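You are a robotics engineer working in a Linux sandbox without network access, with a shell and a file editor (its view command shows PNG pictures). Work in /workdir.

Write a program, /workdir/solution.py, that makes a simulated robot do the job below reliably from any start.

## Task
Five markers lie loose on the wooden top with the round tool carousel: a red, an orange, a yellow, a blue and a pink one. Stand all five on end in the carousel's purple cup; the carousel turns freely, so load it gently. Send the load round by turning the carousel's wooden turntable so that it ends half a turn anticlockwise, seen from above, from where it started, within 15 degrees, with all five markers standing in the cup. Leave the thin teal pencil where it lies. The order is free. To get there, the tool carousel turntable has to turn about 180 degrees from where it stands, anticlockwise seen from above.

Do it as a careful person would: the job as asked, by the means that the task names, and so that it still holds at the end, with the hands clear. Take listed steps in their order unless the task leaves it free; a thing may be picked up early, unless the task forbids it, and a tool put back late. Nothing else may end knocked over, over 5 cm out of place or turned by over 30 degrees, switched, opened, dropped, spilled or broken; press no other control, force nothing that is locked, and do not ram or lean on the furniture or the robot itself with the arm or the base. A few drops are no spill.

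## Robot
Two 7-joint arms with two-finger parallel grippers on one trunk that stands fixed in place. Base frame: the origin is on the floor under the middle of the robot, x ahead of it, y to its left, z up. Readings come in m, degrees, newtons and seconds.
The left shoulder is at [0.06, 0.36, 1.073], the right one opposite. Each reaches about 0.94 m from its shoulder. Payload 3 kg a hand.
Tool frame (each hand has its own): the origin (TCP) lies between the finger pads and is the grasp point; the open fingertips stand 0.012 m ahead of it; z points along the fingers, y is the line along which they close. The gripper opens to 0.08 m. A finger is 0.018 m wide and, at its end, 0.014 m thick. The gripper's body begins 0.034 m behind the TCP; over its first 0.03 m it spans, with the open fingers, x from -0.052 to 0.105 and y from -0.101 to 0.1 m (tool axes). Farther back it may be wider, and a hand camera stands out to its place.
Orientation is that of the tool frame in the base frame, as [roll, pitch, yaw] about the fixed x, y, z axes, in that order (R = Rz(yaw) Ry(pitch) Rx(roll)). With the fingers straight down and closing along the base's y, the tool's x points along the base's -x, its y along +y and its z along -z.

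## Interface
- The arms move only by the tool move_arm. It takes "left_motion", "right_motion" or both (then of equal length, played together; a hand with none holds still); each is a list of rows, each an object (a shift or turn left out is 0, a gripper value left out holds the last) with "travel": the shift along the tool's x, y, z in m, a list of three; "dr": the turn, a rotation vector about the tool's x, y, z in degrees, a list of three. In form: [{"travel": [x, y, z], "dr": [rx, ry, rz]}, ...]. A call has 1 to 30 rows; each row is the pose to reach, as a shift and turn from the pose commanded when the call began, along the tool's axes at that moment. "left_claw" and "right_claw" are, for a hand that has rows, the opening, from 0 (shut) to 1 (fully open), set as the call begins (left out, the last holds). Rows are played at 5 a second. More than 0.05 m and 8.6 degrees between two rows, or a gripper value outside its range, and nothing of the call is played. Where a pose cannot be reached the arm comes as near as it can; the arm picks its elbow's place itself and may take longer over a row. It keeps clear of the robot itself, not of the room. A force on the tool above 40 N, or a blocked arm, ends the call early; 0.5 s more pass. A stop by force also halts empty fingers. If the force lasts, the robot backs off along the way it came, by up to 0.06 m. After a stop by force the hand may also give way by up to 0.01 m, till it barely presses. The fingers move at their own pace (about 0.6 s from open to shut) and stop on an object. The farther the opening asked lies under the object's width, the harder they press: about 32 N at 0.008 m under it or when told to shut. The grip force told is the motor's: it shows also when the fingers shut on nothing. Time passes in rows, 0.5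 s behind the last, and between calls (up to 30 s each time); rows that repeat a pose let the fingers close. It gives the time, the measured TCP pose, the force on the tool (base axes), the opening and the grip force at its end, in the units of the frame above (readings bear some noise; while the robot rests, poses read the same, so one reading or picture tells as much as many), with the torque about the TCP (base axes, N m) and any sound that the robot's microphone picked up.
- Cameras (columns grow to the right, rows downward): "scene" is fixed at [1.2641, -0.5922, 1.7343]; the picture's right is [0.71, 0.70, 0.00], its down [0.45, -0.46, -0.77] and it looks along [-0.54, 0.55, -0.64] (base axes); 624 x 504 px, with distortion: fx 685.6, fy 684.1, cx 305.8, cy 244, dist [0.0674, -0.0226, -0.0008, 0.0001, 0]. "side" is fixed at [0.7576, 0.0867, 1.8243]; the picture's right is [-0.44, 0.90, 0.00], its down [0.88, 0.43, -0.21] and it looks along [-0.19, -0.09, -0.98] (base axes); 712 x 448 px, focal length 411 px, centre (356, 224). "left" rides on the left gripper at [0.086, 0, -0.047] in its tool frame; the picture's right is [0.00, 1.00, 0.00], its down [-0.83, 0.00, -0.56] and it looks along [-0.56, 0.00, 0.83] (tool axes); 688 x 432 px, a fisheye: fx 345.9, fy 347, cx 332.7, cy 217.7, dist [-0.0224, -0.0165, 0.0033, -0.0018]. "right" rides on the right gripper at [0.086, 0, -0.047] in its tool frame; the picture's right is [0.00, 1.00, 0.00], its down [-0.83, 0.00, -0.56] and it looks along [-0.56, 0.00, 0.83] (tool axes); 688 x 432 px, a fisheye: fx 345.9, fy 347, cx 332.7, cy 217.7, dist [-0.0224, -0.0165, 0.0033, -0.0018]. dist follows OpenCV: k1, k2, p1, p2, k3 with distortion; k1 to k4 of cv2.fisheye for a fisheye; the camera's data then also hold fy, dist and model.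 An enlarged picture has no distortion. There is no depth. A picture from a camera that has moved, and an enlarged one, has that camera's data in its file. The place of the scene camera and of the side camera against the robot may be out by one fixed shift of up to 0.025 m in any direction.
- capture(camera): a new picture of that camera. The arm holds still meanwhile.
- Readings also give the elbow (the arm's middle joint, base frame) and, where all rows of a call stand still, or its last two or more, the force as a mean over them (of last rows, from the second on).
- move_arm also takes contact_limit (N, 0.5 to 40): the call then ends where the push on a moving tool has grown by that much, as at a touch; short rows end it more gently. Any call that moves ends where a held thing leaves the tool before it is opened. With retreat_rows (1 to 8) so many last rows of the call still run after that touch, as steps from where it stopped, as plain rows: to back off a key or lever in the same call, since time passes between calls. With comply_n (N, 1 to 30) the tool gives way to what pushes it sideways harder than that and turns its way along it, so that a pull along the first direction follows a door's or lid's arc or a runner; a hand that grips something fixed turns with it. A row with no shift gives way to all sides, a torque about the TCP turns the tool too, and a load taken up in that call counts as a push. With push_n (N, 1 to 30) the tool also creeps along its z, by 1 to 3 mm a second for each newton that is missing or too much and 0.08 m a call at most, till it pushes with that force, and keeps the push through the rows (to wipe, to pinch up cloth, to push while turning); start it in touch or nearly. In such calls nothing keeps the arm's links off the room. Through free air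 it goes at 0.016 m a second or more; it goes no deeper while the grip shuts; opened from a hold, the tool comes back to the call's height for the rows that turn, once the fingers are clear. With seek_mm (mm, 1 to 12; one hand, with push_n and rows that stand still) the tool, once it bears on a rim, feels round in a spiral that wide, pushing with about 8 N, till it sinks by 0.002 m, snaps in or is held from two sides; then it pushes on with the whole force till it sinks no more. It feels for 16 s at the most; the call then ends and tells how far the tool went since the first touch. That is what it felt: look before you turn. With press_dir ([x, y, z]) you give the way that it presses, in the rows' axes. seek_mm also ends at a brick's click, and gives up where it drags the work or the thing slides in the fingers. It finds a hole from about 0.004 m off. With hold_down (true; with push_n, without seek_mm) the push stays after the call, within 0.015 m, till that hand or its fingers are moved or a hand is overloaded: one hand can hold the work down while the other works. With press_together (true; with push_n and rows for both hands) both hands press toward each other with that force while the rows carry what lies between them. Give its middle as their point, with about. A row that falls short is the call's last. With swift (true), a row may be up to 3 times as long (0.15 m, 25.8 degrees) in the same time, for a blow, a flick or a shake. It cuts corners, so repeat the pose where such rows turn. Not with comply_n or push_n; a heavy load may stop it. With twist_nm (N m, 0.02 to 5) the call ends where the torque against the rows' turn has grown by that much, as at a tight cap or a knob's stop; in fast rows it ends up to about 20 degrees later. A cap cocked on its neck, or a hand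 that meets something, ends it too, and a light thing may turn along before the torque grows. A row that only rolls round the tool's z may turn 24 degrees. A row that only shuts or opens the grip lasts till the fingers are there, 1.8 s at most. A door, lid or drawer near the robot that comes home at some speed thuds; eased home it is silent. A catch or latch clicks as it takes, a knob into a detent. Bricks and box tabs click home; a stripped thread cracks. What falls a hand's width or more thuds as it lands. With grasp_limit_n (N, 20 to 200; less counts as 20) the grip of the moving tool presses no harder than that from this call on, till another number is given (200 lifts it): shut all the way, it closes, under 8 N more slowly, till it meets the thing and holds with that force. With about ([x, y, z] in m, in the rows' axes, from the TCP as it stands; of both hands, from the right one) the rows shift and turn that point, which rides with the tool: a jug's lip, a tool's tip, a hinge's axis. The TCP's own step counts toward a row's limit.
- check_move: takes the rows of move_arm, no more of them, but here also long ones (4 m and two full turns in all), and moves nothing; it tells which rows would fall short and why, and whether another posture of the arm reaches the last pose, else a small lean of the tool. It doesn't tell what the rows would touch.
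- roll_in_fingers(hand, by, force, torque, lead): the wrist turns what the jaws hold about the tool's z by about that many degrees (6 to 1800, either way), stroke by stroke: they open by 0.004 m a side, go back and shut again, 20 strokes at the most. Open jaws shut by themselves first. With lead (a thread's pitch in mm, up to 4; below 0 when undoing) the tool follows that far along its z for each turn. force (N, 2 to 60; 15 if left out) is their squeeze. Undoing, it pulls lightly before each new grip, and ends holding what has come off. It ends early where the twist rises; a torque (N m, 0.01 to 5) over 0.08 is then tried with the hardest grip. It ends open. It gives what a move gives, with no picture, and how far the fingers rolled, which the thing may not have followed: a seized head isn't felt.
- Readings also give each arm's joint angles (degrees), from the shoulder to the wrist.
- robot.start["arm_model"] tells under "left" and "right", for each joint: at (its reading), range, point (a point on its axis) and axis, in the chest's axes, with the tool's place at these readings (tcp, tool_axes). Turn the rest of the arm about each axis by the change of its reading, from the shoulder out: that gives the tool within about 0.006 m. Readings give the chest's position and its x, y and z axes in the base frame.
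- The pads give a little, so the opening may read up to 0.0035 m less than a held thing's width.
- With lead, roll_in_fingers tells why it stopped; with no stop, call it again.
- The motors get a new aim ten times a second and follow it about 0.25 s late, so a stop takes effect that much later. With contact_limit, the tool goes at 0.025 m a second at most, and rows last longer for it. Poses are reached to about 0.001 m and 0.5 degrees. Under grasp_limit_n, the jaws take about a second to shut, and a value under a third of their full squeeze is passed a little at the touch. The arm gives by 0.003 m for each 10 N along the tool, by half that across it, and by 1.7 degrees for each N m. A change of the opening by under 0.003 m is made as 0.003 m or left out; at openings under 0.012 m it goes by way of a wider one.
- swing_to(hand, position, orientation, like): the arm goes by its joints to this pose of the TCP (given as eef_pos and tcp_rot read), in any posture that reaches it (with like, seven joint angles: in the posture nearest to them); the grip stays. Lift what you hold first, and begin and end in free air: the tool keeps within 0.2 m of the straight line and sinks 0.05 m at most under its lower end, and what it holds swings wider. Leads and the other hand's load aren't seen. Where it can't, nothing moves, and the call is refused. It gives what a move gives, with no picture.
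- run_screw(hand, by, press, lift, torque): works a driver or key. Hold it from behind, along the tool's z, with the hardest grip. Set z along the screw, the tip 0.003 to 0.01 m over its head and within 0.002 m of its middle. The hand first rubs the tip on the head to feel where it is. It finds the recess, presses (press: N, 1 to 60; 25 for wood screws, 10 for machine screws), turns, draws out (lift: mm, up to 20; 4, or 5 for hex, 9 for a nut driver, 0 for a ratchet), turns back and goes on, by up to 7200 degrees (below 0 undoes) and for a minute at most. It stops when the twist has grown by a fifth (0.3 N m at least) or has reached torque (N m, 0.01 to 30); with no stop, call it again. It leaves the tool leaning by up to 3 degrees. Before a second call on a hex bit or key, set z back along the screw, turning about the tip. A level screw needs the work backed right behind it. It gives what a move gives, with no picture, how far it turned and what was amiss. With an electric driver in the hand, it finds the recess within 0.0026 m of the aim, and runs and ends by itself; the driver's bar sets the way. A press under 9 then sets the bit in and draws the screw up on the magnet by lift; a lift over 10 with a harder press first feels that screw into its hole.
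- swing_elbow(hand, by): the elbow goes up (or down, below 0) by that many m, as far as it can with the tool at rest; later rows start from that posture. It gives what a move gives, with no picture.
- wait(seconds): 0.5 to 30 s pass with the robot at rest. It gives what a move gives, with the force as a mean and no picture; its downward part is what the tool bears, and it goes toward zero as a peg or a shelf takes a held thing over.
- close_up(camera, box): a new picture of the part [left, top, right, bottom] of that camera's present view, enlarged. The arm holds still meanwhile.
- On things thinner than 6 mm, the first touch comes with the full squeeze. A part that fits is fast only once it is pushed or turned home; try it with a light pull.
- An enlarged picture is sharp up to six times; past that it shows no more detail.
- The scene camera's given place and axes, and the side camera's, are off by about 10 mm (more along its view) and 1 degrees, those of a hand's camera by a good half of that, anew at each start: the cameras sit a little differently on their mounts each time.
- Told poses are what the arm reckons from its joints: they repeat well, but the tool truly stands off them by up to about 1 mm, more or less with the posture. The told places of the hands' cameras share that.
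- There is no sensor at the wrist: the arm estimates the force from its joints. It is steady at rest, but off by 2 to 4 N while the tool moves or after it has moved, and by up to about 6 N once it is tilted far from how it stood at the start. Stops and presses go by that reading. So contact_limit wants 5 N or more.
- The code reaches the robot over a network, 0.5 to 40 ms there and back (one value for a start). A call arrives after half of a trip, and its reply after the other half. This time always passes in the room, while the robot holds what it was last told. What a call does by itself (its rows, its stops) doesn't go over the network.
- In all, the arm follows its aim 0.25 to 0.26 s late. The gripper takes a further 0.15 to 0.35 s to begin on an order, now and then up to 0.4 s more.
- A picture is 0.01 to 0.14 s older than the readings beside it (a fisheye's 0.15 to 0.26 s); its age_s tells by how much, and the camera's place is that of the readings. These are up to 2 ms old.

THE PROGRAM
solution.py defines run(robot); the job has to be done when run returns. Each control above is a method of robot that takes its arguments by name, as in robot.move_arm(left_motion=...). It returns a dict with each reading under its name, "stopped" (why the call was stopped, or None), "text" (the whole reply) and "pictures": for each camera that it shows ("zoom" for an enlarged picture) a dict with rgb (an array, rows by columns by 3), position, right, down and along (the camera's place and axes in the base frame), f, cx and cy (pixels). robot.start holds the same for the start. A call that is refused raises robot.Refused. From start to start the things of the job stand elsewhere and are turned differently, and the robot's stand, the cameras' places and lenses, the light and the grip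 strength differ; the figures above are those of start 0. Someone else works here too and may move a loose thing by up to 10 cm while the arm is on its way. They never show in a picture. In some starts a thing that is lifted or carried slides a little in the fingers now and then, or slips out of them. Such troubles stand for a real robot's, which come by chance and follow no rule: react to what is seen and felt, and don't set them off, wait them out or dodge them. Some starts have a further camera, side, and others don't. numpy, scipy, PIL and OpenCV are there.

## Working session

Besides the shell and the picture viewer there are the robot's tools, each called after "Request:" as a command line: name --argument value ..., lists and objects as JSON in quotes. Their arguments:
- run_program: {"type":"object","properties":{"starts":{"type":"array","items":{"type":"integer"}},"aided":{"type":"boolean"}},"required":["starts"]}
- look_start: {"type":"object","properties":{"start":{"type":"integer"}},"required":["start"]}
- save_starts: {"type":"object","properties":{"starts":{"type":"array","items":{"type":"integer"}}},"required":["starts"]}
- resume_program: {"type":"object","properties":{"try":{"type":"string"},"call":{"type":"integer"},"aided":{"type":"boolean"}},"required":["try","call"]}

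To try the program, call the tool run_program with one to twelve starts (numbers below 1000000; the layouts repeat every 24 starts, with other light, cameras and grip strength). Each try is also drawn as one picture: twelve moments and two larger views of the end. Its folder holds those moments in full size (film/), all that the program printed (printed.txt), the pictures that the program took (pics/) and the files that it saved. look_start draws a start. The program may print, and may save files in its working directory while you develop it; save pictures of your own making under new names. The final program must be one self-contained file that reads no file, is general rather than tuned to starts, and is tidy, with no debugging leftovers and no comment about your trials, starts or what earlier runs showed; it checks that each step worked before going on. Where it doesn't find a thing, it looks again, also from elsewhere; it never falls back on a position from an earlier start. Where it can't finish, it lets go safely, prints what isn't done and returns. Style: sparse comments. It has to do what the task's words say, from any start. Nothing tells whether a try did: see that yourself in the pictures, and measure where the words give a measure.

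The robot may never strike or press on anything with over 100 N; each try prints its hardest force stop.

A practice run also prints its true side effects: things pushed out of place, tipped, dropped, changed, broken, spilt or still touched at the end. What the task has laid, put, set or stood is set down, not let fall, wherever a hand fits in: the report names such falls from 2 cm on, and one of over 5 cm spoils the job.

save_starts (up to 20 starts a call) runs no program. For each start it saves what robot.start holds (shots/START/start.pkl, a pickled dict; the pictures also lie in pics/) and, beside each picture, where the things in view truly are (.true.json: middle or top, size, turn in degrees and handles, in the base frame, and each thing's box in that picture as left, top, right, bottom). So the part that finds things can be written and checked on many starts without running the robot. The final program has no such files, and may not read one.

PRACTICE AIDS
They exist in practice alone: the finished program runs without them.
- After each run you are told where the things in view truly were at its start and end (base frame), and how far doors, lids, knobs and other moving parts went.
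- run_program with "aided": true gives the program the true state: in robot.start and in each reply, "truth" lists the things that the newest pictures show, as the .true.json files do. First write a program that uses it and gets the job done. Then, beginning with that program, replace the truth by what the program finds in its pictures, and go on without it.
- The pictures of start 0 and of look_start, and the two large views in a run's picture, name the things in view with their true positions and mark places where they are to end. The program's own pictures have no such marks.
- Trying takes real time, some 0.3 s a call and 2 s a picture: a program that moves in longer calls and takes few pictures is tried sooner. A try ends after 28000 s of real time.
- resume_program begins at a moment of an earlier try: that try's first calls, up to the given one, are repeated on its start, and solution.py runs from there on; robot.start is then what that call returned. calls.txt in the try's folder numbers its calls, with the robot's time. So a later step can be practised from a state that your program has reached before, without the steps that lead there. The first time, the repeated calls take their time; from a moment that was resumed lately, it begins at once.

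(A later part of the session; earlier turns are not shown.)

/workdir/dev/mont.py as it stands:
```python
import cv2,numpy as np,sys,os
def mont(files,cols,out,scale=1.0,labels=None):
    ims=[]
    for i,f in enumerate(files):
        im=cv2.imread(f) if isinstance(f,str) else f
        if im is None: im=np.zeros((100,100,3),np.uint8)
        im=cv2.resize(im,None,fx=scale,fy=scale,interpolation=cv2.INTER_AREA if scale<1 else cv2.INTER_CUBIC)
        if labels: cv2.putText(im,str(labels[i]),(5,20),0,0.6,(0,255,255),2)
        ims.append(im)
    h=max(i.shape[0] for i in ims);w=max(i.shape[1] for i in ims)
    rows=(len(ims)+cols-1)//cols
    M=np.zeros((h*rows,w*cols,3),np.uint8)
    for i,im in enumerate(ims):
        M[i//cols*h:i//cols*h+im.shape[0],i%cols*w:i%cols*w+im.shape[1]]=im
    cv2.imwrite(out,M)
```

Request:
run_program --starts '[0]'

```text
start 0: the program ran to its end; ended at 13 s after 18 calls; force stops 0; side effects: none; picture: runs/003_start0/film.png
truly, at the start (base frame, m): marker middle [0.669, -0.154, 0.856], turned -167.0 degrees; empty carousel cup top [0.544, -0.06, 0.88], turned 0.0 degrees; marker middle [0.787, -0.054, 0.856], turned -13.0 degrees; marker middle [0.789, 0.022, 0.856], turned -23.0 degrees; marker middle [0.741, 0.108, 0.856], turned -179.0 degrees; marker middle [0.872, 0.172, 0.856], turned -23.0 degrees; tool carousel turntable middle [0.545, 0.009, 0.892], turned to 0.0 degrees (shut 0.0, open 360.0); eyelet press lever middle [0.809, 0.314, 1.143], turned to -0.0 degrees (shut 0.0, open 80.0); eyelet press ram middle [0.77, 0.35, 0.968], slid to -0.0 (shut -0.001, open 0.036); leather tag middle [0.66, 0.475, 0.851], turned -91.0 degrees; leather tag middle [0.725, 0.475, 0.851], turned -92.0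 degrees; leather tag middle [0.79, 0.476, 0.851], turned -92.0 degrees
truly, at the end (base frame, m): marker middle [0.669, -0.154, 0.856], turned -167.0 degrees; empty carousel cup top [0.544, -0.06, 0.88], turned 0.0 degrees; marker middle [0.787, -0.054, 0.856], turned -13.0 degrees; marker middle [0.789, 0.022, 0.856], turned -23.0 degrees; marker middle [0.741, 0.108, 0.856], turned -179.0 degrees; marker middle [0.872, 0.172, 0.856], turned -23.0 degrees; tool carousel turntable middle [0.545, 0.009, 0.892], turned to 0.0 degrees (shut 0.0, open 360.0); colored pencil middle [0.944, 0.05, 0.853], turned 180.0 degrees; reds drawer middle [0.555, -0.04, 0.738], slid to 0.0 (shut 0.0, open 0.256); tracing drawer middle [1.005, -0.04, 0.738], slid to 0.0 (shut 0.0, open 0.256); yellows drawer middle [0.555, -0.04, 0.624], slid to 0.0 (shut 0.0, open 0.256); prints drawer middle [1.005, -0.04, 0.624], slid to 0.0 (shut 0.0, open 0.256); eyelet press lever middle [0.809, 0.314, 1.143], turned to -0.0 degrees (shut 0.0, open 80.0); eyelet press ram middle [0.77, 0.35, 0.968], slid to -0.0 (shut -0.001, open 0.036); teaspoon middle [1.08, 0.26, 0.857], turned 180.0 degrees
truly, parts that move: tool carousel turntable turns from 0 (shut) to 360 (open) degrees: 0 at the start, 0 to 0 on the way, 0 at the end; eyelet press lever turns from 0 (shut) to 80 (open) degrees: -0 at the start, -0 to -0 on the way, -0 at the end; eyelet press ram slides from -1 (shut) to 36 (open) mm: -0 at the start, -0 to -0 on the way, -0 at the end; reds drawer slides from 0 (shut) to 256 (open) mm: 0 at the start, 0 to 0 on the way, 0 at the end; tracing drawer slides from 0 (shut) to 256 (open) mm: 0 at the start, 0 to 0 on the way, 0 at the end; yellows drawer slides from 0 (shut) to 256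 (open) mm: 0 at the start, 0 to 0 on the way, 0 at the end; prints drawer slides from 0 (shut) to 256 (open) mm: 0 at the start, 0 to 0 on the way, 0 at the end
t_gripper_force', 'left_joint angles', 'left_elbow', 'right_eef_pos', 'right_tcp_rot', 'right_force', 'right_torque', 'right_gripper_width', 'right_gripper_force', 'right_joint angles', 'right_elbow', "left joints allow a turn about the tool's z of", "right joints allow a turn about the tool's z of", 'chest position', 'chest axes', 'pictures'])
--- check_move 0.22 [] None None
right hand would fall short: row 1, 2 (row 1: the arm is stretched; short by 0.065 m and 0.0 degrees; no clear posture reaches the last pose from here)
dict_keys(['stopped', 'text', 'right hand would fall short', 'pictures'])
--- swing_to 1.03 [] 3.1 None
t: 3.1
left_eef_pos: [0.4509, 0.449, 1.25]
left_tcp_rot: [179.9, 0.2, -179.8]
left_force: [1.2, 0.4, 0.4]
left_torque: [-0.05, 0.0, 0.32]
left_gripper_width: 0.08
left_gripper_force: 0.0
left_joint angles: [-5.5, -28.1, -5.5, 120.4, -2.6, 87.4, -10.1]
left_elbow: [-0.0169, 0.3599, 1.3901]
right_eef_pos: [0.6188, -0.1838, 1.2173]
right_tcp_rot: [-180.0, 0.0, -180.0]
right_force: [0.8, 1.7, 0.9]
right_torque: [-0.17, 0.06, 0.0]
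right_gripper_width: 0.08
right_gripper_force: 0.0
right_joint angles: [12.7, 4.6, 5.0, 91.3, -0.4, 84.2, 17.8]
right_elbow: [0.1631, -0.3289, 1.3811]
chest position: [-0.0001, -0.0, 1.0729]
chest axes: [[1.0, 0.0, 0.0], [0.0, 1.0, 0.0], [0.0, 0.0, 1.0]]
--- swing_to 0.81 [] 4.4 None
[0.5497, -0.0297, 1.1501] [-179.9, 0.0, -180.0] [21.8, 5.4, 12.8, 100.2, -1.3, 74.6, 34.9] [0.8, -0.1, 2.1]
--- capture 0.79 ['right'] None None
--- swing_to 1.47 [] 7.4 None
[0.5497, -0.2003, 1.0997] [179.8, 11.4, -90.0] [103.1, -47.2, -73.1, 122.6, -37.5, 71.0, -44.1] [1.7, 0.6, 1.8]
--- capture 1.18 ['right'] None None
swing_to refused it found no way there; nothing moved
--- capture 0.73 ['right'] None None
swing_to refused it found no way there; nothing moved
--- swing_to 1.78 [] 10.7 None
[0.7202, -0.0501, 0.9994] [179.9, 0.0, 0.0] [22.3, 36.7, 4.0, 75.8, -2.7, 67.6, -153.5] [2.1, 1.9, 1.5]
--- capture 0.78 ['right'] None None
--- swing_to 1.32 [] 13.2 None
[0.7496, -0.0545, 0.9199] [-179.9, -0.1, -90.1] [43.6, 51.1, -30.3, 69.6, 25.4, 65.7, -77.4] [0.5, 1.8, 1.6]
--- capture 1.02 ['right'] None None
--- close_up 0.65 ['zoom'] None None
{'position': array([ 0.7496, -0.1402,  0.9676]), 'right': array([-1.    ,  0.0017, -0.0014]), 'down': array([6.000e-04, 8.278e-01, 5.610e-01]), 'along': array([ 0.0021,  0.561 , -0.8278]), 'f': 650.6, 'cx': 296.9, 'cy': 258.4, 'age_s': 0.245} (688, 688, 3)
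--- capture 0.55 ['scene'] None None
```

```bash
cd /workdir; ls -R runs/003_start0 | head -60; head -c 3000 runs/003_start0/printed.txt; cat runs/003_start0/calls.txt | cut -c1-200 | head -8; cd dev; python3 -c "
from mont import *
import glob
f=sorted(glob.glob('../runs/003_start0/pics/*.png'))
f=[x for x in f if '000_' not in x]
print(f)
mont(f,3,'m0.png',0.9,[x[-14:] for x in f])
"
```

```text
runs/003_start0:
calls.txt
film
film.png
pics
printed.txt
solution.py

runs/003_start0/film:
00_0s.png
01_0s.png
02_7s.png
03_7s.png
04_7s.png
05_13s.png
06_13s.png
07_13s.png
08_13s.png
09_13s.png
10_13s.png
11_13s.png

runs/003_start0/pics:
000_left.json
000_left.png
000_right.json
000_right.png
000_scene.json
000_scene.png
000_side.json
000_side.png
001_zoom.json
001_zoom.png
002_zoom.json
002_zoom.png
007_right.json
007_right.png
010_right.json
010_right.png
012_right.json
012_right.png
015_right.json
015_right.png
018_right.json
018_right.png
019_zoom.json
019_zoom.png
020_scene.json
020_scene.png
['Refused', 'start']
--- close_up 0.71 ['zoom'] None None
2.96 times; it has an f, cx and cy of its own
{'position': array([ 1.2641, -0.5922,  1.7343]), 'right': array([0.7141, 0.7   , 0.    ]), 'down': array([ 0.4486, -0.4576, -0.7677]), 'along': array([-0.5374,  0.5482, -0.6408]), 'f': 2026.6, 'cx': 446.9, 'cy': 248.5, 'age_s': 0.047} (503, 624, 3)
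--- close_up 0.57 ['zoom'] None None
--- move_arm 0.72 [] 1.3 None
t: 1.3
left_eef_pos: [0.5323, 0.2971, 1.1662]
left_tcp_rot: [180.0, 0.1, 179.9]
left_force: [0.8, 0.1, -0.1]
left_torque: [-0.01, -0.07, 0.18]
left_gripper_width: 0.08
left_gripper_force: 0.0
left_joint angles: [0.9, -15.3, 6.0, 121.2, 1.6, 74.0, 6.2]
left_elbow: [0.0559, 0.3512, 1.399]
right_eef_pos: [0.6191, -0.1837, 1.2173]
right_tcp_rot: [-180.0, 0.0, -180.0]
right_force: [1.2, 1.2, 0.6]
right_torque: [-0.12, 0.15, 0.01]
right_gripper_width: 0.08
right_gripper_force: 0.1
right_joint angles: [12.7, 4.7, 5.0, 91.2, -0.4, 84.2, 17.8]
right_elbow: [0.1631, -0.3289, 1.3811]
left joints allow a turn about the tool's z of: [220.0, -120.0]
right joints allow a turn about the tool's z of: [100.0, -220.0]
chest position: [-0.0001, -0.0, 1.0729]
chest axes: [[1.0, 0.0, 0.0], [0.0, 1.0, 0.0], [0.0, 0.0, 1.0]]
dict_keys(['stopped', 'text', 't', 'left_eef_pos', 'left_tcp_rot', 'left_force', 'left_torque', 'left_gripper_width', 'left_gripper_force', 'left_joint angles', 'left_elbow', 'right_eef_pos', 'right_tcp_rot', 'right_force', 'right_torque', 'right_gripper_width', 'right_gripper_force', 'right_joint angles', 'right_elbow', "left joints allow a turn about the tool's z of", "right joints allow a turn about the tool's z of", 'chest position', 'chest axes', 'pictures'])
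--- check_move 0.22 [] None None
right hand would fall short: row 1, 2 (row 1: the arm is stretched; short by 0.065 m and 0.0 degrees; no clear posture reaches the last pose from here)
dict_keys(['stopped', 'text', 'right hand would fall short', 'pictures'])
--- swing_to 1.03 [] 3.1 None
t: 3.1
left_eef_pos: [0.4509, 0.449, 1.25]
left_tcp_rot: [179.9, 0.2, -179.8]
left_force: [1.2, 0.4, 0.4]
left_torque: [-0.05, 0.0, 0.32]
left_gripper_width: 0.08
left_gripper_force: 0.0
left_joint angles: [-5.5, -28.1, -5.5, 120.4, -2.6, 87.4, -10.1]
left_elbow: [-0.0169, 0.3599, 1.3901]
right_eef_pos: [0.6188, -0.1838, 1.2173]
right_tcp_rot: [-180.0, 0.0, -180.0]
right_force: [0.8, 1.7, 0.9]
right_torque: [-0.17, 0.06, 0.0]
right_gripper_width: 0.08
right_gripper_force: 0.0
right_joint angles: [12.7, 4.6, 5.0, 91.3, -0.4, 84.2, 17.8]
right_elbow: [0.1631, -0.3289, 1.3811]
chest position: [-0.0001, -0.0, 1.0729]
chest axes: [[1.0, 0.0, 0.0], [0.0, 1.0, 0.0], [0.0, 0.0, 1.0]]
--- swing_to 0.81 [] 4.4 None
[0.5497, -0.0297, 1.1501] [-179.9, 0.0, -180.0] [21.8, 5.4, 12.8, 100.2, -1.3, 74.6, 34.9] [0.8, -0.1, 2.1]
--- capture 0.79 ['right'] None None
--- swing_to 1.47 [] 7.4 None
[0.5497, -0.2003, 1.0997] [179.8, 11.4, -90.0] [103.1, -47.2, -73.1, 122.6, -37.5, 71.0, -44.1] [1.7, 0.6, 1.8]
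--- cap1 0.1 s close_up
2 0.1 s close_up
3 1.3 s move_arm
4 1.3 s check_move
5 3.1 s swing_to
6 4.4 s swing_to
7 4.4 s capture
8 7.4 s swing_to
['../runs/003_start0/pics/001_zoom.png', '../runs/003_start0/pics/002_zoom.png', '../runs/003_start0/pics/007_right.png', '../runs/003_start0/pics/010_right.png', '../runs/003_start0/pics/012_right.png', '../runs/003_start0/pics/015_right.png', '../runs/003_start0/pics/018_right.png', '../runs/003_start0/pics/019_zoom.png', '../runs/003_start0/pics/020_scene.png']
```

View /workdir/dev/m0.png

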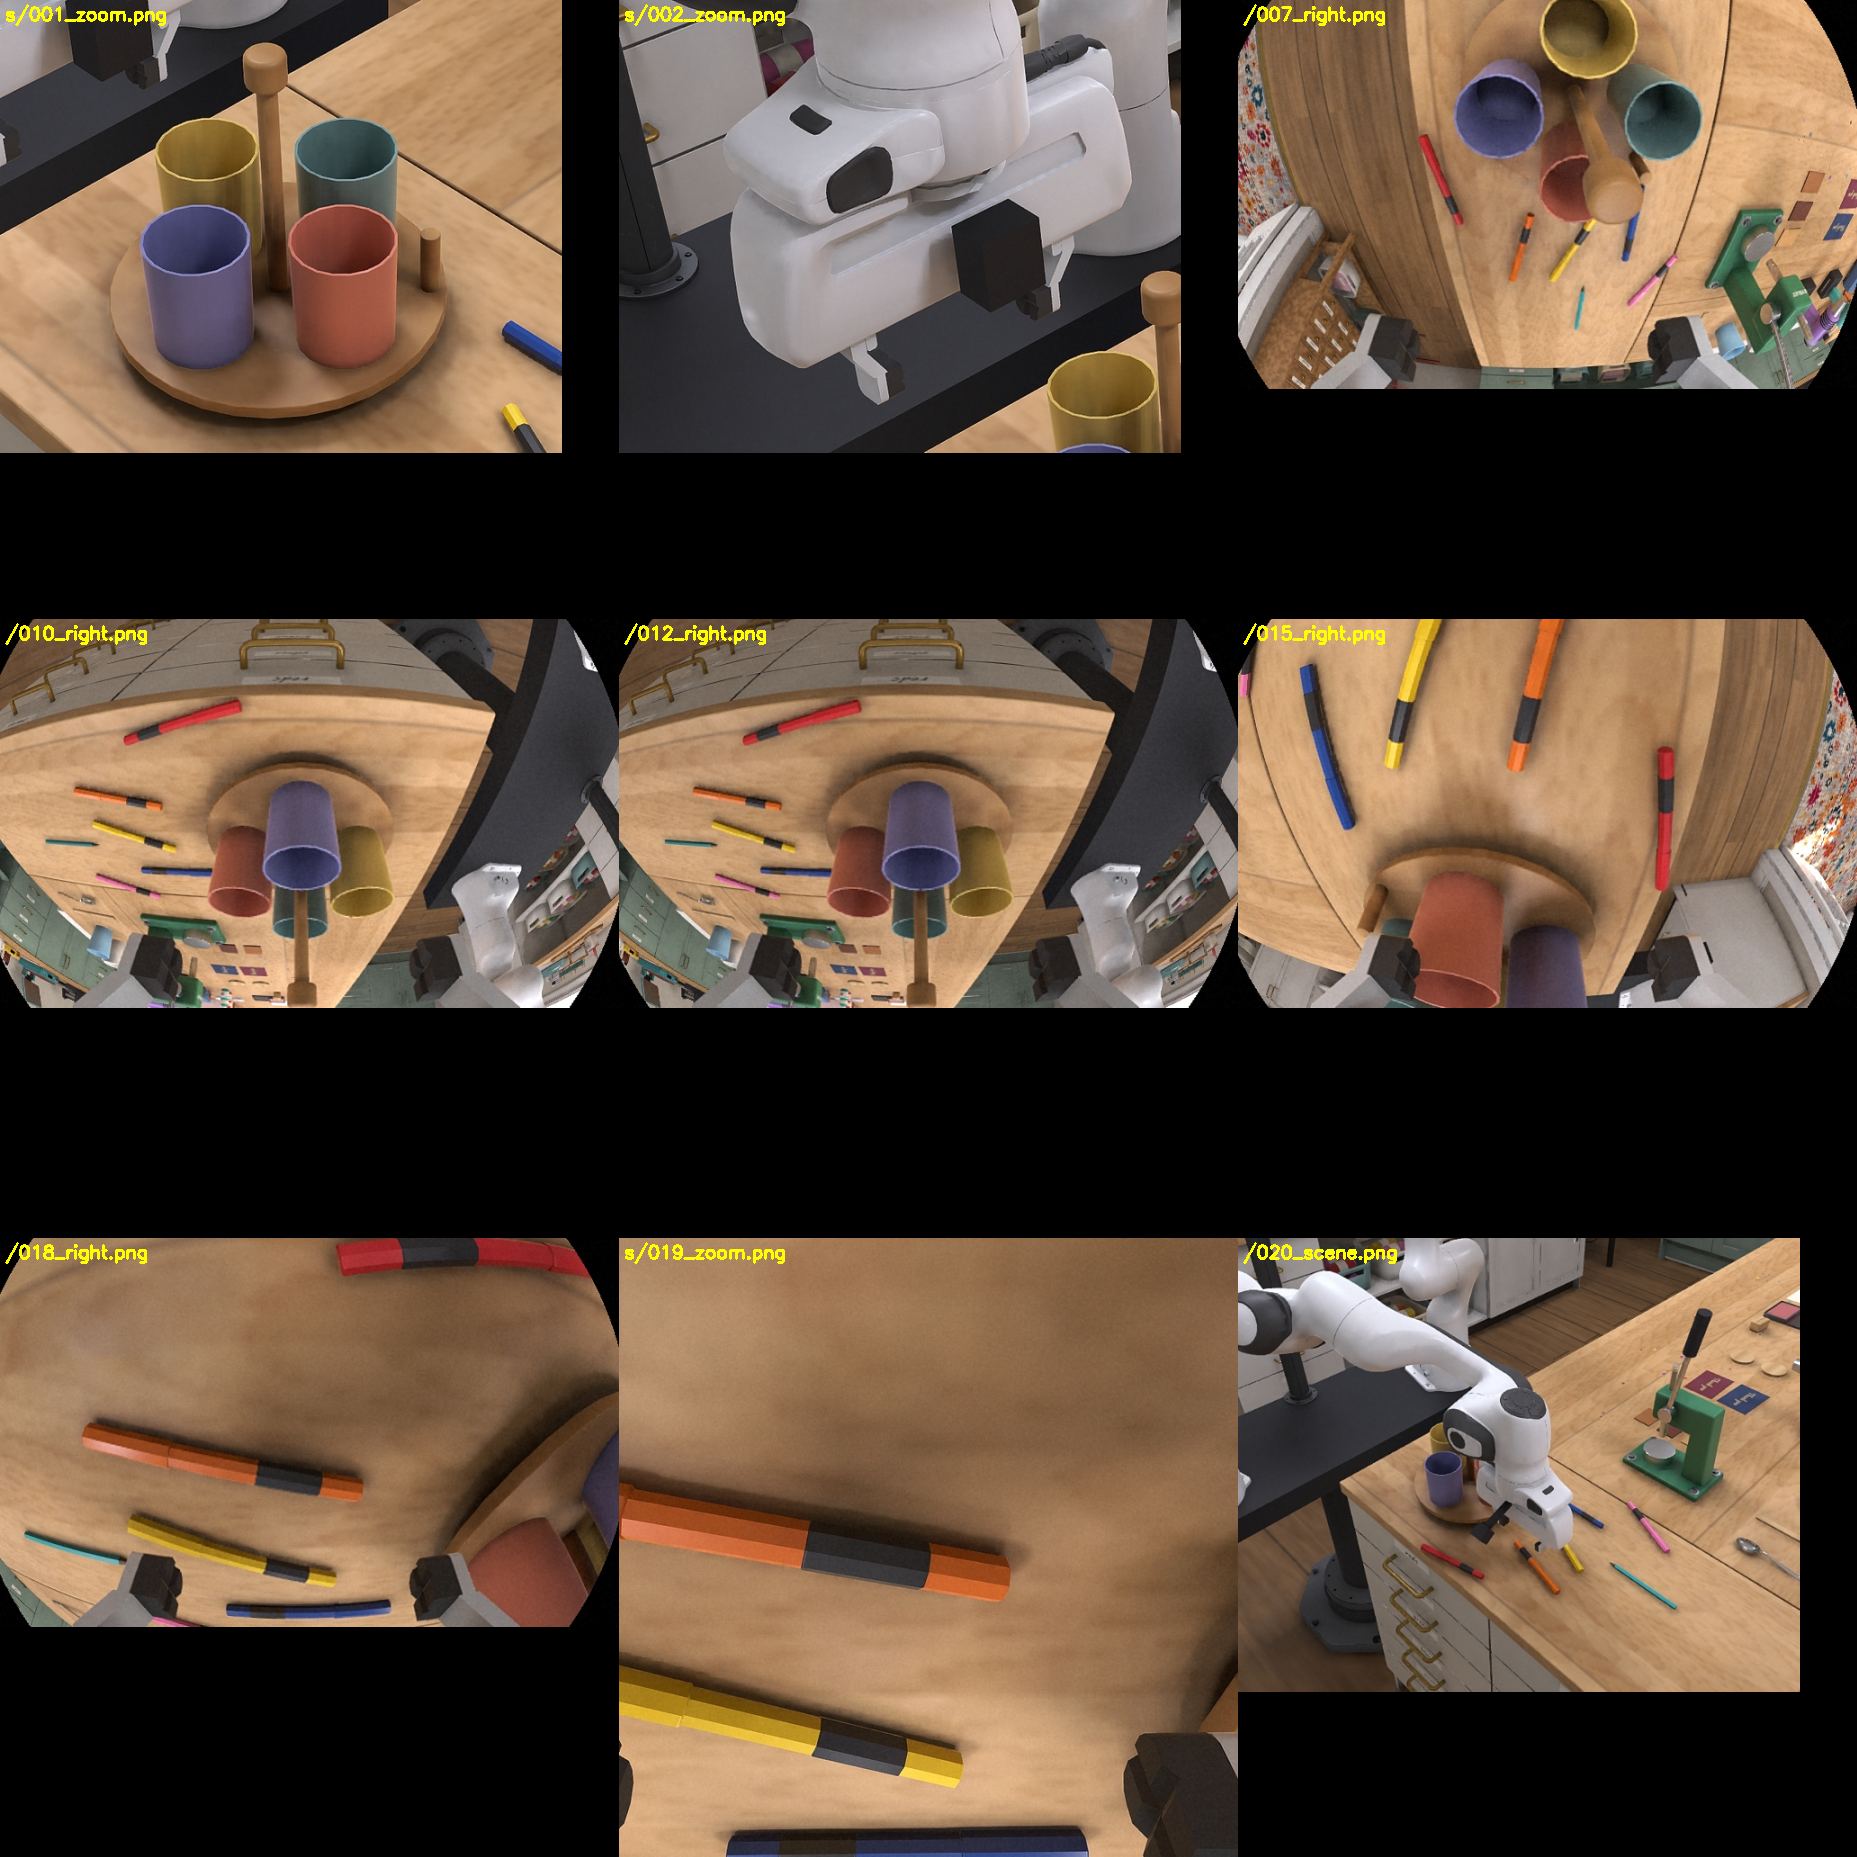

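```bash
cd /workdir; cat > solution.py <<'E'
import time, pickle
import numpy as np
from scipy.spatial.transform import Rotation as Rot

def rpy(R): return Rot.from_matrix(R).as_euler('xyz', degrees=True).tolist()
def tool(z, x):
    z=np.array(z,float); z/=np.linalg.norm(z); x=np.array(x,float); x-=z*(x@z); x/=np.linalg.norm(x)
    return np.c_[x,np.cross(z,x),z]
def run(robot):
    log=[]
    def T(name,**k):
        try: r=getattr(robot,name)(**k)
        except robot.Refused as e:
            print(name,'refused',e); return None
        log.append((name,k,r))
        return r
    T('swing_to',hand='left',position=[0.45,0.5,1.25],orientation=[180,0,180])
    c=robot.start['pictures']['scene']
    def box(p,h):
        d=np.array(p)-c['position']; u=c['cx']+c['f']*(d@c['right'])/(d@c['along']); v=c['cy']+c['f']*(d@c['down'])/(d@c['along'])
        return [int(max(0,u-h)),int(max(0,v-h)),int(min(623,u+h)),int(min(503,v+h))]
    P=np.array([0.72,-0.15,1.13])
    d=P-c['position']; d/=np.linalg.norm(d)
    z=np.array([0,0,-1.]); z-=d*(z@d); z/=np.linalg.norm(z)
    for x in [d,np.cross(z,d),-d,-np.cross(z,d)]:
        R=tool(z,x)
        r=T('swing_to',hand='right',position=P.tolist(),orientation=rpy(R))
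        if r:
            T('close_up',camera='scene',box=box(P-0.09*z,125))
            T('close_up',camera='scene',box=box(P-0.03*z,70))
    T('close_up',camera='scene',box=[410,60,580,310])
    T('close_up',camera='side',box=[410,320,540,447])
    pickle.dump((robot.start,log),open('log.pkl','wb'))
E
cat > dev/lib.py <<'E'
import numpy as np, cv2, json, pickle
from scipy.spatial.transform import Rotation as Rot
def project(c,P):
    P=np.asarray(P,float); d=P-np.asarray(c['position'])
    x,y,z=d@np.asarray(c['right']),d@np.asarray(c['down']),d@np.asarray(c['along'])
    k=c.get('dist'); m=c.get('model')
    if m=='fisheye':
        r=np.hypot(x,y)+1e-12; t=np.arctan2(r,z); s=t*(1+k[0]*t**2+k[1]*t**4+k[2]*t**6+k[3]*t**8)/r
        a,b=x*s,y*s
    else:
        a,b=x/z,y/z
        if k is not None:
            r=a*a+b*b; s=1+k[0]*r+k[1]*r*r+k[4]*r**3
            a,b=a*s+2*k[2]*a*b+k[3]*(r+2*a*a), b*s+k[2]*(r+2*b*b)+2*k[3]*a*b
    return np.stack([c['cx']+c['f']*a,c['cy']+c.get('fy',c['f'])*b],-1)
def load(p):
    c=json.load(open(p.replace('.png','.json'))); c={k:(np.array(v) if isinstance(v,list) else v) for k,v in c.items()}
    c['rgb']=cv2.imread(p)[...,::-1].copy(); return c
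def poly(im,uv,col,closed=False,s=1):
    cv2.polylines(im,[np.round(((uv+.5)*s-.5)*16).astype(np.int32)],closed,col,1,cv2.LINE_AA,4)
E
```

```text
(no output)
```

Request:
run_program --starts '[0]'

```text
start 0: the program ran to its end; ended at 16 s after 15 calls; force stops 0; side effects: none; picture: runs/004_start0/film.png
truly, at the start (base frame, m): marker middle [0.669, -0.154, 0.856], turned -167.0 degrees; empty carousel cup top [0.544, -0.06, 0.88], turned 0.0 degrees; marker middle [0.787, -0.054, 0.856], turned -13.0 degrees; marker middle [0.789, 0.022, 0.856], turned -23.0 degrees; marker middle [0.741, 0.108, 0.856], turned -179.0 degrees; marker middle [0.872, 0.172, 0.856], turned -23.0 degrees; tool carousel turntable middle [0.545, 0.009, 0.892], turned to 0.0 degrees (shut 0.0, open 360.0); eyelet press lever middle [0.809, 0.314, 1.143], turned to -0.0 degrees (shut 0.0, open 80.0); eyelet press ram middle [0.77, 0.35, 0.968], slid to -0.0 (shut -0.001, open 0.036); leather tag middle [0.66, 0.475, 0.851], turned -91.0 degrees; leather tag middle [0.725, 0.475, 0.851], turned -92.0 degrees; leather tag middle [0.79, 0.476, 0.851], turned -92.0 degrees
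truly, at the end (base frame, m): marker middle [0.669, -0.154, 0.856], turned -167.0 degrees; empty carousel cup top [0.544, -0.06, 0.88], turned 0.0 degrees; marker middle [0.787, -0.054, 0.856], turned -13.0 degrees; marker middle [0.789, 0.022, 0.856], turned -23.0 degrees; marker middle [0.741, 0.108, 0.856], turned -179.0 degrees; marker middle [0.872, 0.172, 0.856], turned -23.0 degrees; tool carousel turntable middle [0.545, 0.009, 0.892], turned to 0.0 degrees (shut 0.0, open 360.0); colored pencil middle [0.944, 0.05, 0.853], turned 180.0 degrees; eyelet press lever middle [0.809, 0.314, 1.143], turned to -0.0 degrees (shut 0.0, open 80.0); reds drawer middle [0.555, -0.04, 0.738], slid to 0.0 (shut 0.0, open 0.256)
truly, parts that move: tool carousel turntable turns from 0 (shut) to 360 (open) degrees: 0 at the start, 0 to 0 on the way, 0 at the end; eyelet press lever turns from 0 (shut) to 80 (open) degrees: -0 at the start, -0 to -0 on the way, -0 at the end; eyelet press ram slides from -1 (shut) to 36 (open) mm: -0 at the start, -0 to -0 on the way, -0 at the end; reds drawer slides from 0 (shut) to 256 (open) mm: 0 at the start, 0 to 0 on the way, 0 at the end
```

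```bash
cd /workdir/dev; cat ../runs/004_start0/printed.txt; ls ../runs/004_start0; cat > handv.py <<'E'
from lib import *
from mont import mont
st,log=pickle.load(open('../runs/004_start0/log.pkl','rb'))
ims=[]
for n,k,r in log:
    if n=='swing_to': last=r; print(r['right_joint angles'])
    else:
        c=r['pictures']['zoom']
        R=Rot.from_euler('xyz',last['right_tcp_rot'],degrees=True).as_matrix(); p=np.array(last['right_eef_pos'])
        if k['box'][2]-k['box'][0]>200 and len(ims)<4:
            ax=int(np.argmin(abs(R[:,:2].T@c['along'])))
            g=np.mgrid[0:520,0:560]; S=0.0005
            zz=0.03-(519-g[0])*S; aa=(g[1]-280)*S
            P=p+zz[...,None]*R[:,2]+aa[...,None]*R[:,ax]
            uv=project(c,P).astype(np.float32)
            im=cv2.remap(c['rgb'][...,::-1].copy(),uv[...,0],uv[...,1],cv2.INTER_CUBIC)
            im=(255*(im/255.)**0.6).astype(np.uint8); o=im.copy()
            for a in range(-120,121,20):
                cv2.line(o,(280+2*a,0),(280+2*a,519),(0,255,0) if a else (0,0,255),1); cv2.putText(im,str(a),(280+2*a-10,512),0,.35,(0,255,255))
            for z in range(-220,21,20):
                y=519-60+2*z; cv2.line(o,(0,y),(559,y),(0,255,0) if z else (0,0,255),1); cv2.putText(im,str(z),(2,y),0,.35,(0,255,255))
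            im=cv2.addWeighted(im,.8,o,.2,0); cv2.putText(im,'xy'[ax],(530,20),0,.8,(0,255,255))
            ims.append(im)
mont(ims,2,'m0.png',1.3)
E
python3 handv.py
```

```text
calls.txt
film
film.png
log.pkl
pics
printed.txt
solution.py
[12.7, 4.3, 5.0, 97.6, -0.4, 78.2, 17.7]
[69.8, 21.9, -52.3, 99.6, -24.3, 48.4, 75.5]
[27.4, 15.0, -2.9, 98.0, -44.2, 55.7, -183.7]
[37.0, 15.2, -13.8, 98.4, -41.0, 54.2, -95.4]
[71.0, 22.4, -53.7, 99.9, -23.7, 47.9, -14.8]
```

View /workdir/dev/m0.png

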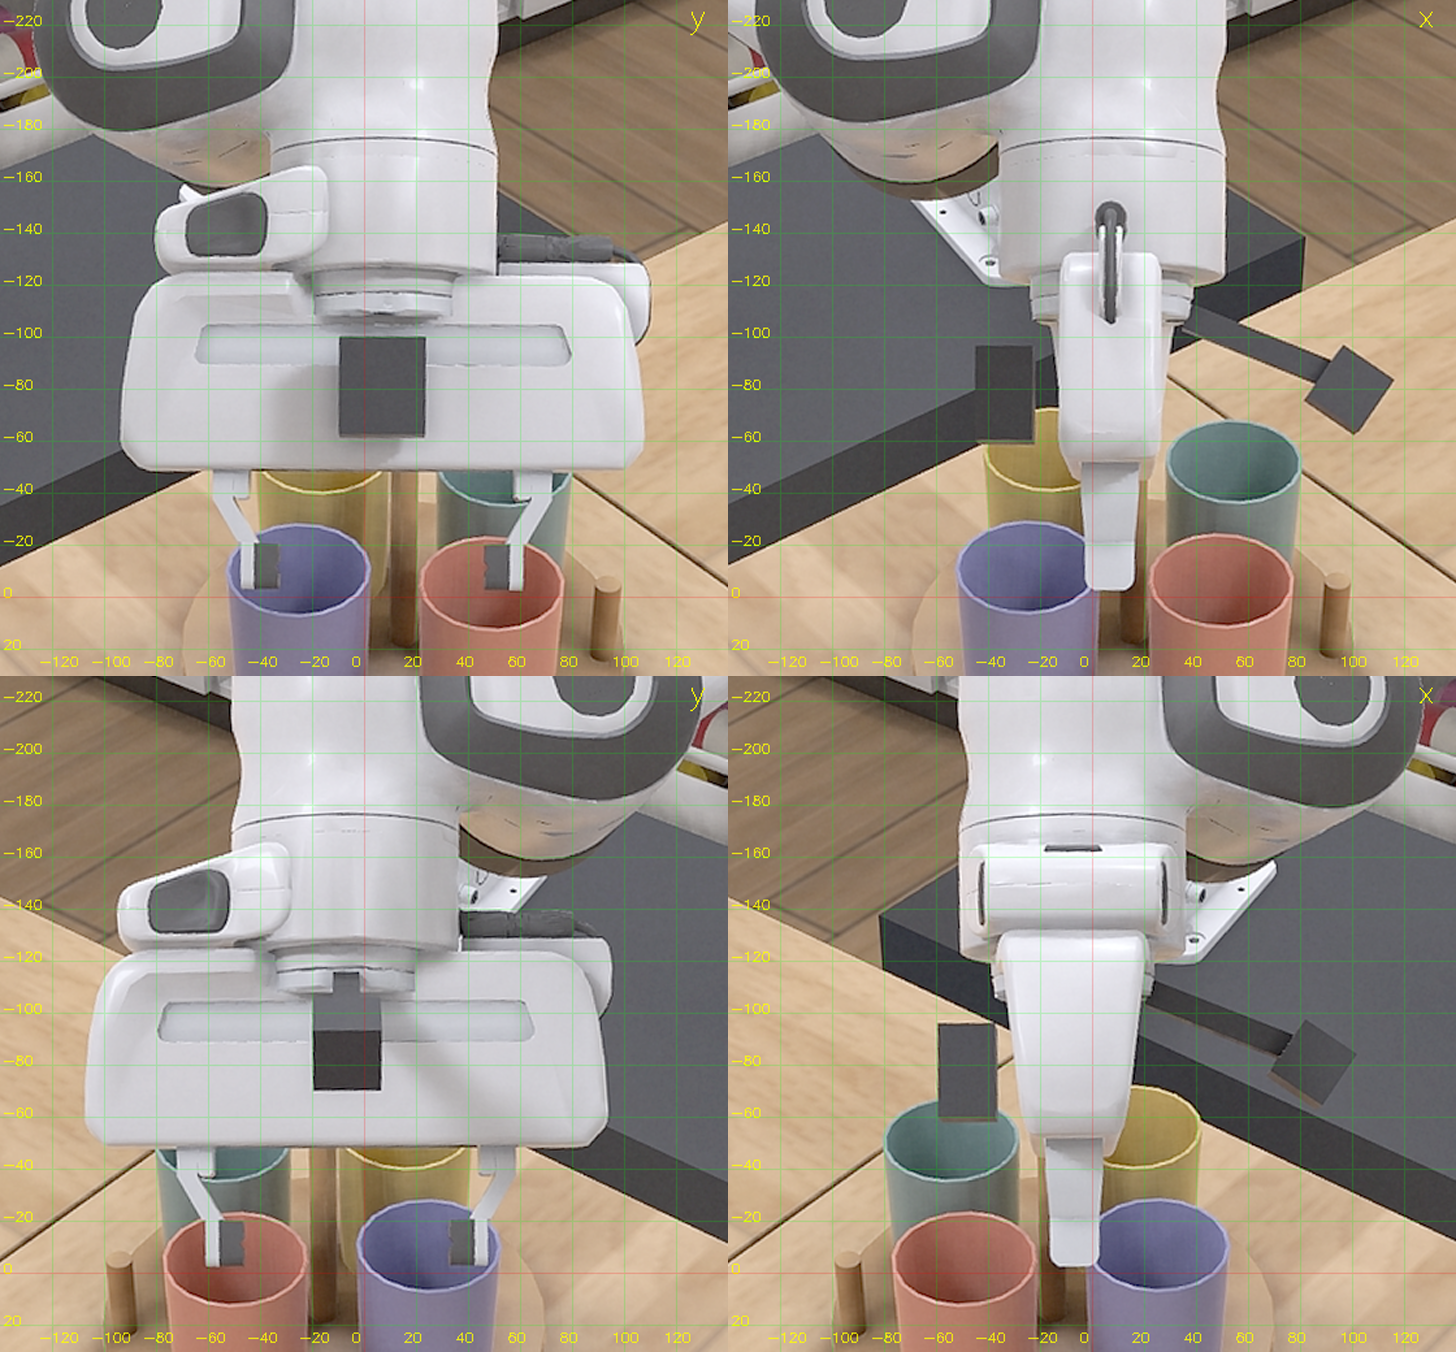

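```bash
cd /workdir/dev; cat > geo.py <<'E'
from lib import *
from mont import mont
from scipy.optimize import least_squares
c=load('../runs/003_start0/pics/001_zoom.png')
s=1/0.9
piv=np.array([0.544,0.008])
def circ(cx,cy,z,r,n=720):
    a=np.linspace(0,2*np.pi,n); return np.c_[cx+r*np.cos(a),cy+r*np.sin(a),np.full(n,z)]
# extremes (left,right,top,bottom) read from the picture
obs={'purple':(141,250,205,275),'red':(289,398,205,275),'yel':(155,258,118,181),'teal':(295,397,118,181)}
ang={'purple':-90,'red':0,'teal':90,'yel':180}
def model(p):
    du,dv,zr,ro,rc,ztop,rt,zk,rk,zp,rp=p
    out={}
    for k,a in ang.items():
        x,y=piv+rc*np.array([np.cos(np.radians(a)),np.sin(np.radians(a))])
        out[k]=circ(x,y,zr,ro); out[k+'b']=circ(x,y,0.877,ro)
    out['t']=circ(*piv,0.877,rt); out['t2']=circ(*piv,ztop,rt)
    out['k']=circ(*piv,zk,rk)
    out['p']=circ(*(piv+0.105*np.array([.7071,.7071])),zp,rp)
    return {k:project(c,v)+[du,dv] for k,v in out.items()}
def ext(u): return np.array([u[:,0].min(),u[:,0].max(),u[:,1].min(),u[:,1].max()])
def res(p):
    m=model(p); r=[ext(m[k])-np.array(o)*s for k,o in obs.items()]
    r.append([ext(m['purpleb'])[3]-367*s,ext(m['redb'])[3]-367*s])
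    r.append(ext(m['t'])[[0,1,3]]-np.array([110,447,407])*s); r.append([ext(m['t2'])[3]-418*s])
    r.append(ext(m['k'])[[0,1,2]]-np.array([243,288,41])*s)
    r.append(ext(m['p'])[[0,1,2]]-np.array([421,441,227])*s)
    return np.concatenate(r)
o=least_squares(res,[0,0,.97,.035,.068,.865,.12,1.06,.014,.92,.007],x_scale=[1,1]+[.001]*9)
print(o.x.round(4),o.fun.round(1))
im=cv2.resize(c['rgb'][...,::-1],None,fx=1.6,fy=1.6,interpolation=cv2.INTER_CUBIC)
for k,u in model(o.x).items(): poly(im,u,(0,255,0),s=1.6)
st,log=pickle.load(open('../runs/004_start0/log.pkl','rb'))
mont([im,cv2.resize(log[-2][2]['pictures']['zoom']['rgb'][...,::-1],None,fx=1.5,fy=1.5)],2,'m0.png')
E
python3 geo.py
```

```text
[ 1.40239e+01 -3.07071e+01  9.58700e-01  3.48000e-02  6.71000e-02
  8.65600e-01  1.16700e-01  1.07140e+00  1.41000e-02  9.21700e-01
  6.80000e-03] [ 0.9  0.3  0.3  1.7  0.2 -0.9 -0.7  0.5  1.5  0.5 -0.2  0.   0.2 -0.2
 -1.1 -1.   1.3  0.2 -0.5  0.5 -1.3 -0.  -1.3 -1.2  0.2 -0.1 -0.1 -0. ]
```

View /workdir/dev/m0.png

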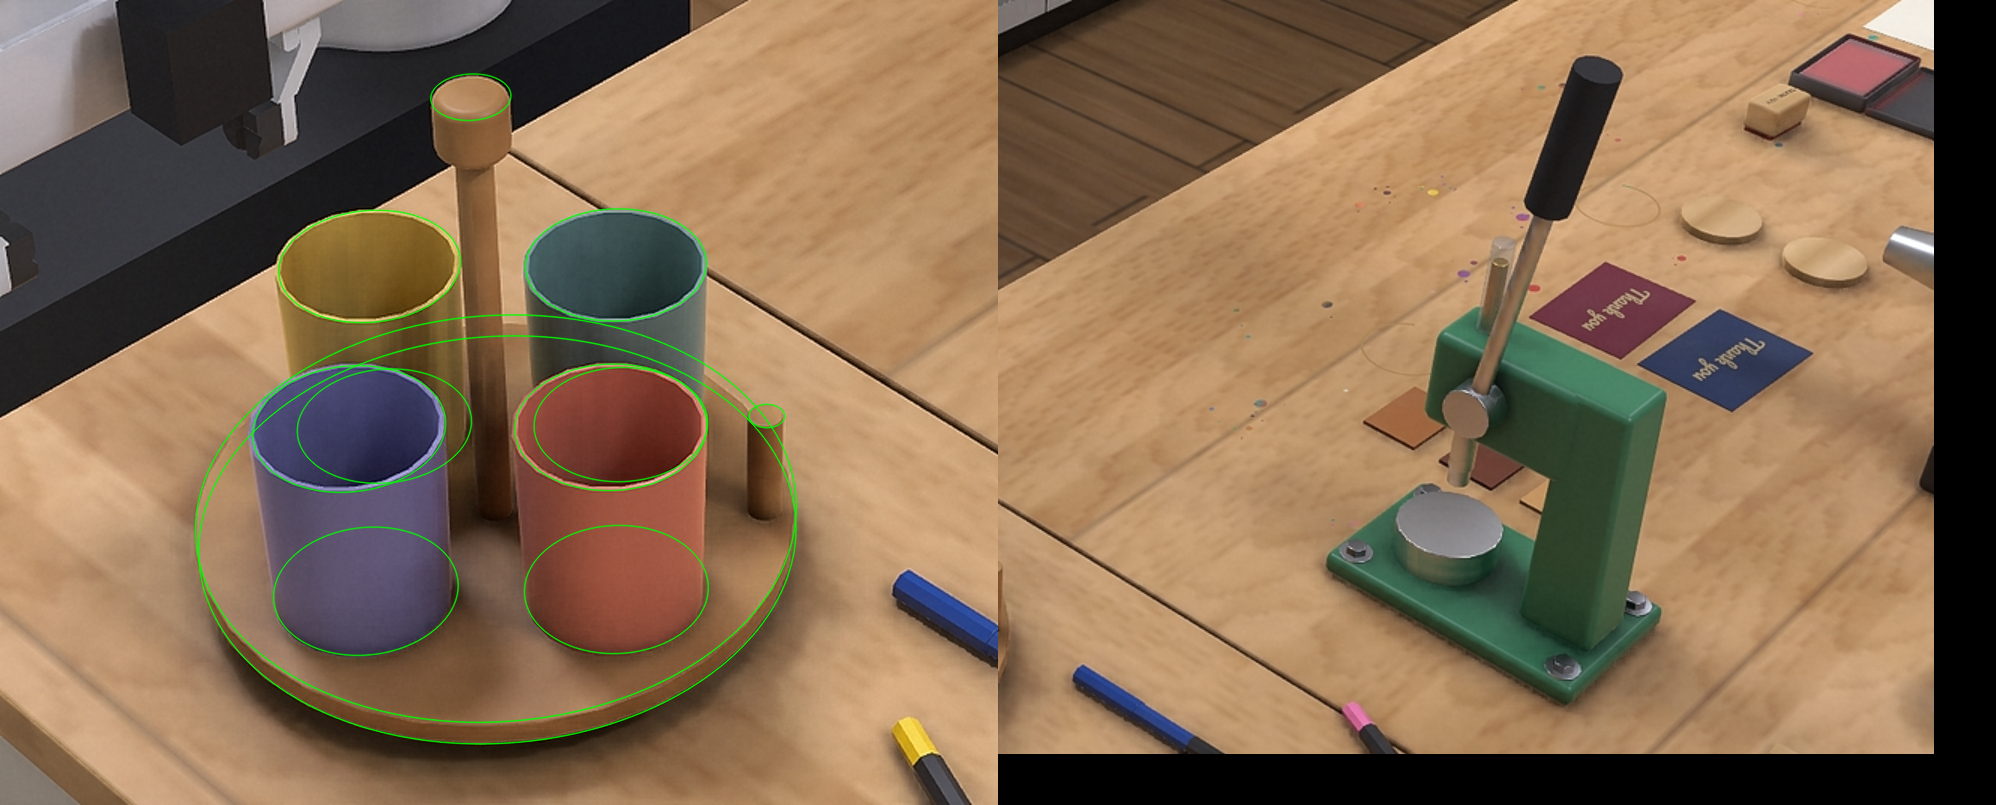

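```bash
cd /workdir; cat > solution.py <<'E'
import time, pickle
import numpy as np
from scipy.spatial.transform import Rotation as Rot

def rpy(R): return Rot.from_matrix(R).as_euler('xyz', degrees=True).tolist()
def tool(z, x):
    z=np.array(z,float); z/=np.linalg.norm(z); x=np.array(x,float); x-=z*(x@z); x/=np.linalg.norm(x)
    return np.c_[x,np.cross(z,x),z]
def run(robot):
    log=[]
    def T(name,**k):
        try: r=getattr(robot,name)(**k)
        except robot.Refused as e:
            print(name,'refused',e); return None
        log.append((name,k,r))
        if 't' in r: print(name,r['t'],r['stopped'],r['right_eef_pos'],r['right_tcp_rot'],r['right_force'],r['right_torque'],r['right_gripper_width'],r['right_gripper_force'],r['right_joint angles'])
        return r
    def ang():
        r=T('capture',camera='side'); print([(t['now'],t['centre']) for t in r['truth'] if 'turntable' in t['name']] if isinstance(r['truth'],list) else r['truth'])
    T('swing_to',hand='left',position=[0.35,0.5,1.25],orientation=[180,0,180])
    T('close_up',camera='right',box=[430,320,550,430])
    T('move_arm',right_motion=[{}]*3,right_claw=0.3)
    T('close_up',camera='right',box=[250,310,420,430])
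    T('move_arm',right_motion=[{}]*3,right_claw=0.6)
    R=tool([0,0,-1],[-1,0,0])
    T('swing_to',hand='right',position=[0.544,0.008,1.12],orientation=rpy(R))
    T('move_arm',right_motion=[{'travel':[0,0,0.03]},{'travel':[0,0,0.058]}])
    T('capture',camera='right')
    T('move_arm',right_motion=[{}]*5,right_claw=0.0,grasp_limit_n=20)
    ang()
    T('move_arm',right_motion=[{'dr':[0,0,-8*(i+1)]} for i in range(11)]); ang()
    T('move_arm',right_motion=[{'dr':[0,0,-8*(i+1)]} for i in range(11)]); ang()
    T('close_up',camera='scene',box=[160,100,360,330])
    T('move_arm',right_motion=[{}]*5,right_claw=0.6); ang()
    T('move_arm',right_motion=[{'travel':[0,0,-0.03]},{'travel':[0,0,-0.058]}])
    T('wait',seconds=10); ang()
    T('swing_to',hand='right',position=[0.62,-0.12,0.9],orientation=rpy(tool([0,0,-1],[0,-1,0]))) if 0 else None
    pickle.dump((robot.start,log),open('log.pkl','wb'))
E
```

```text
(no output)
```

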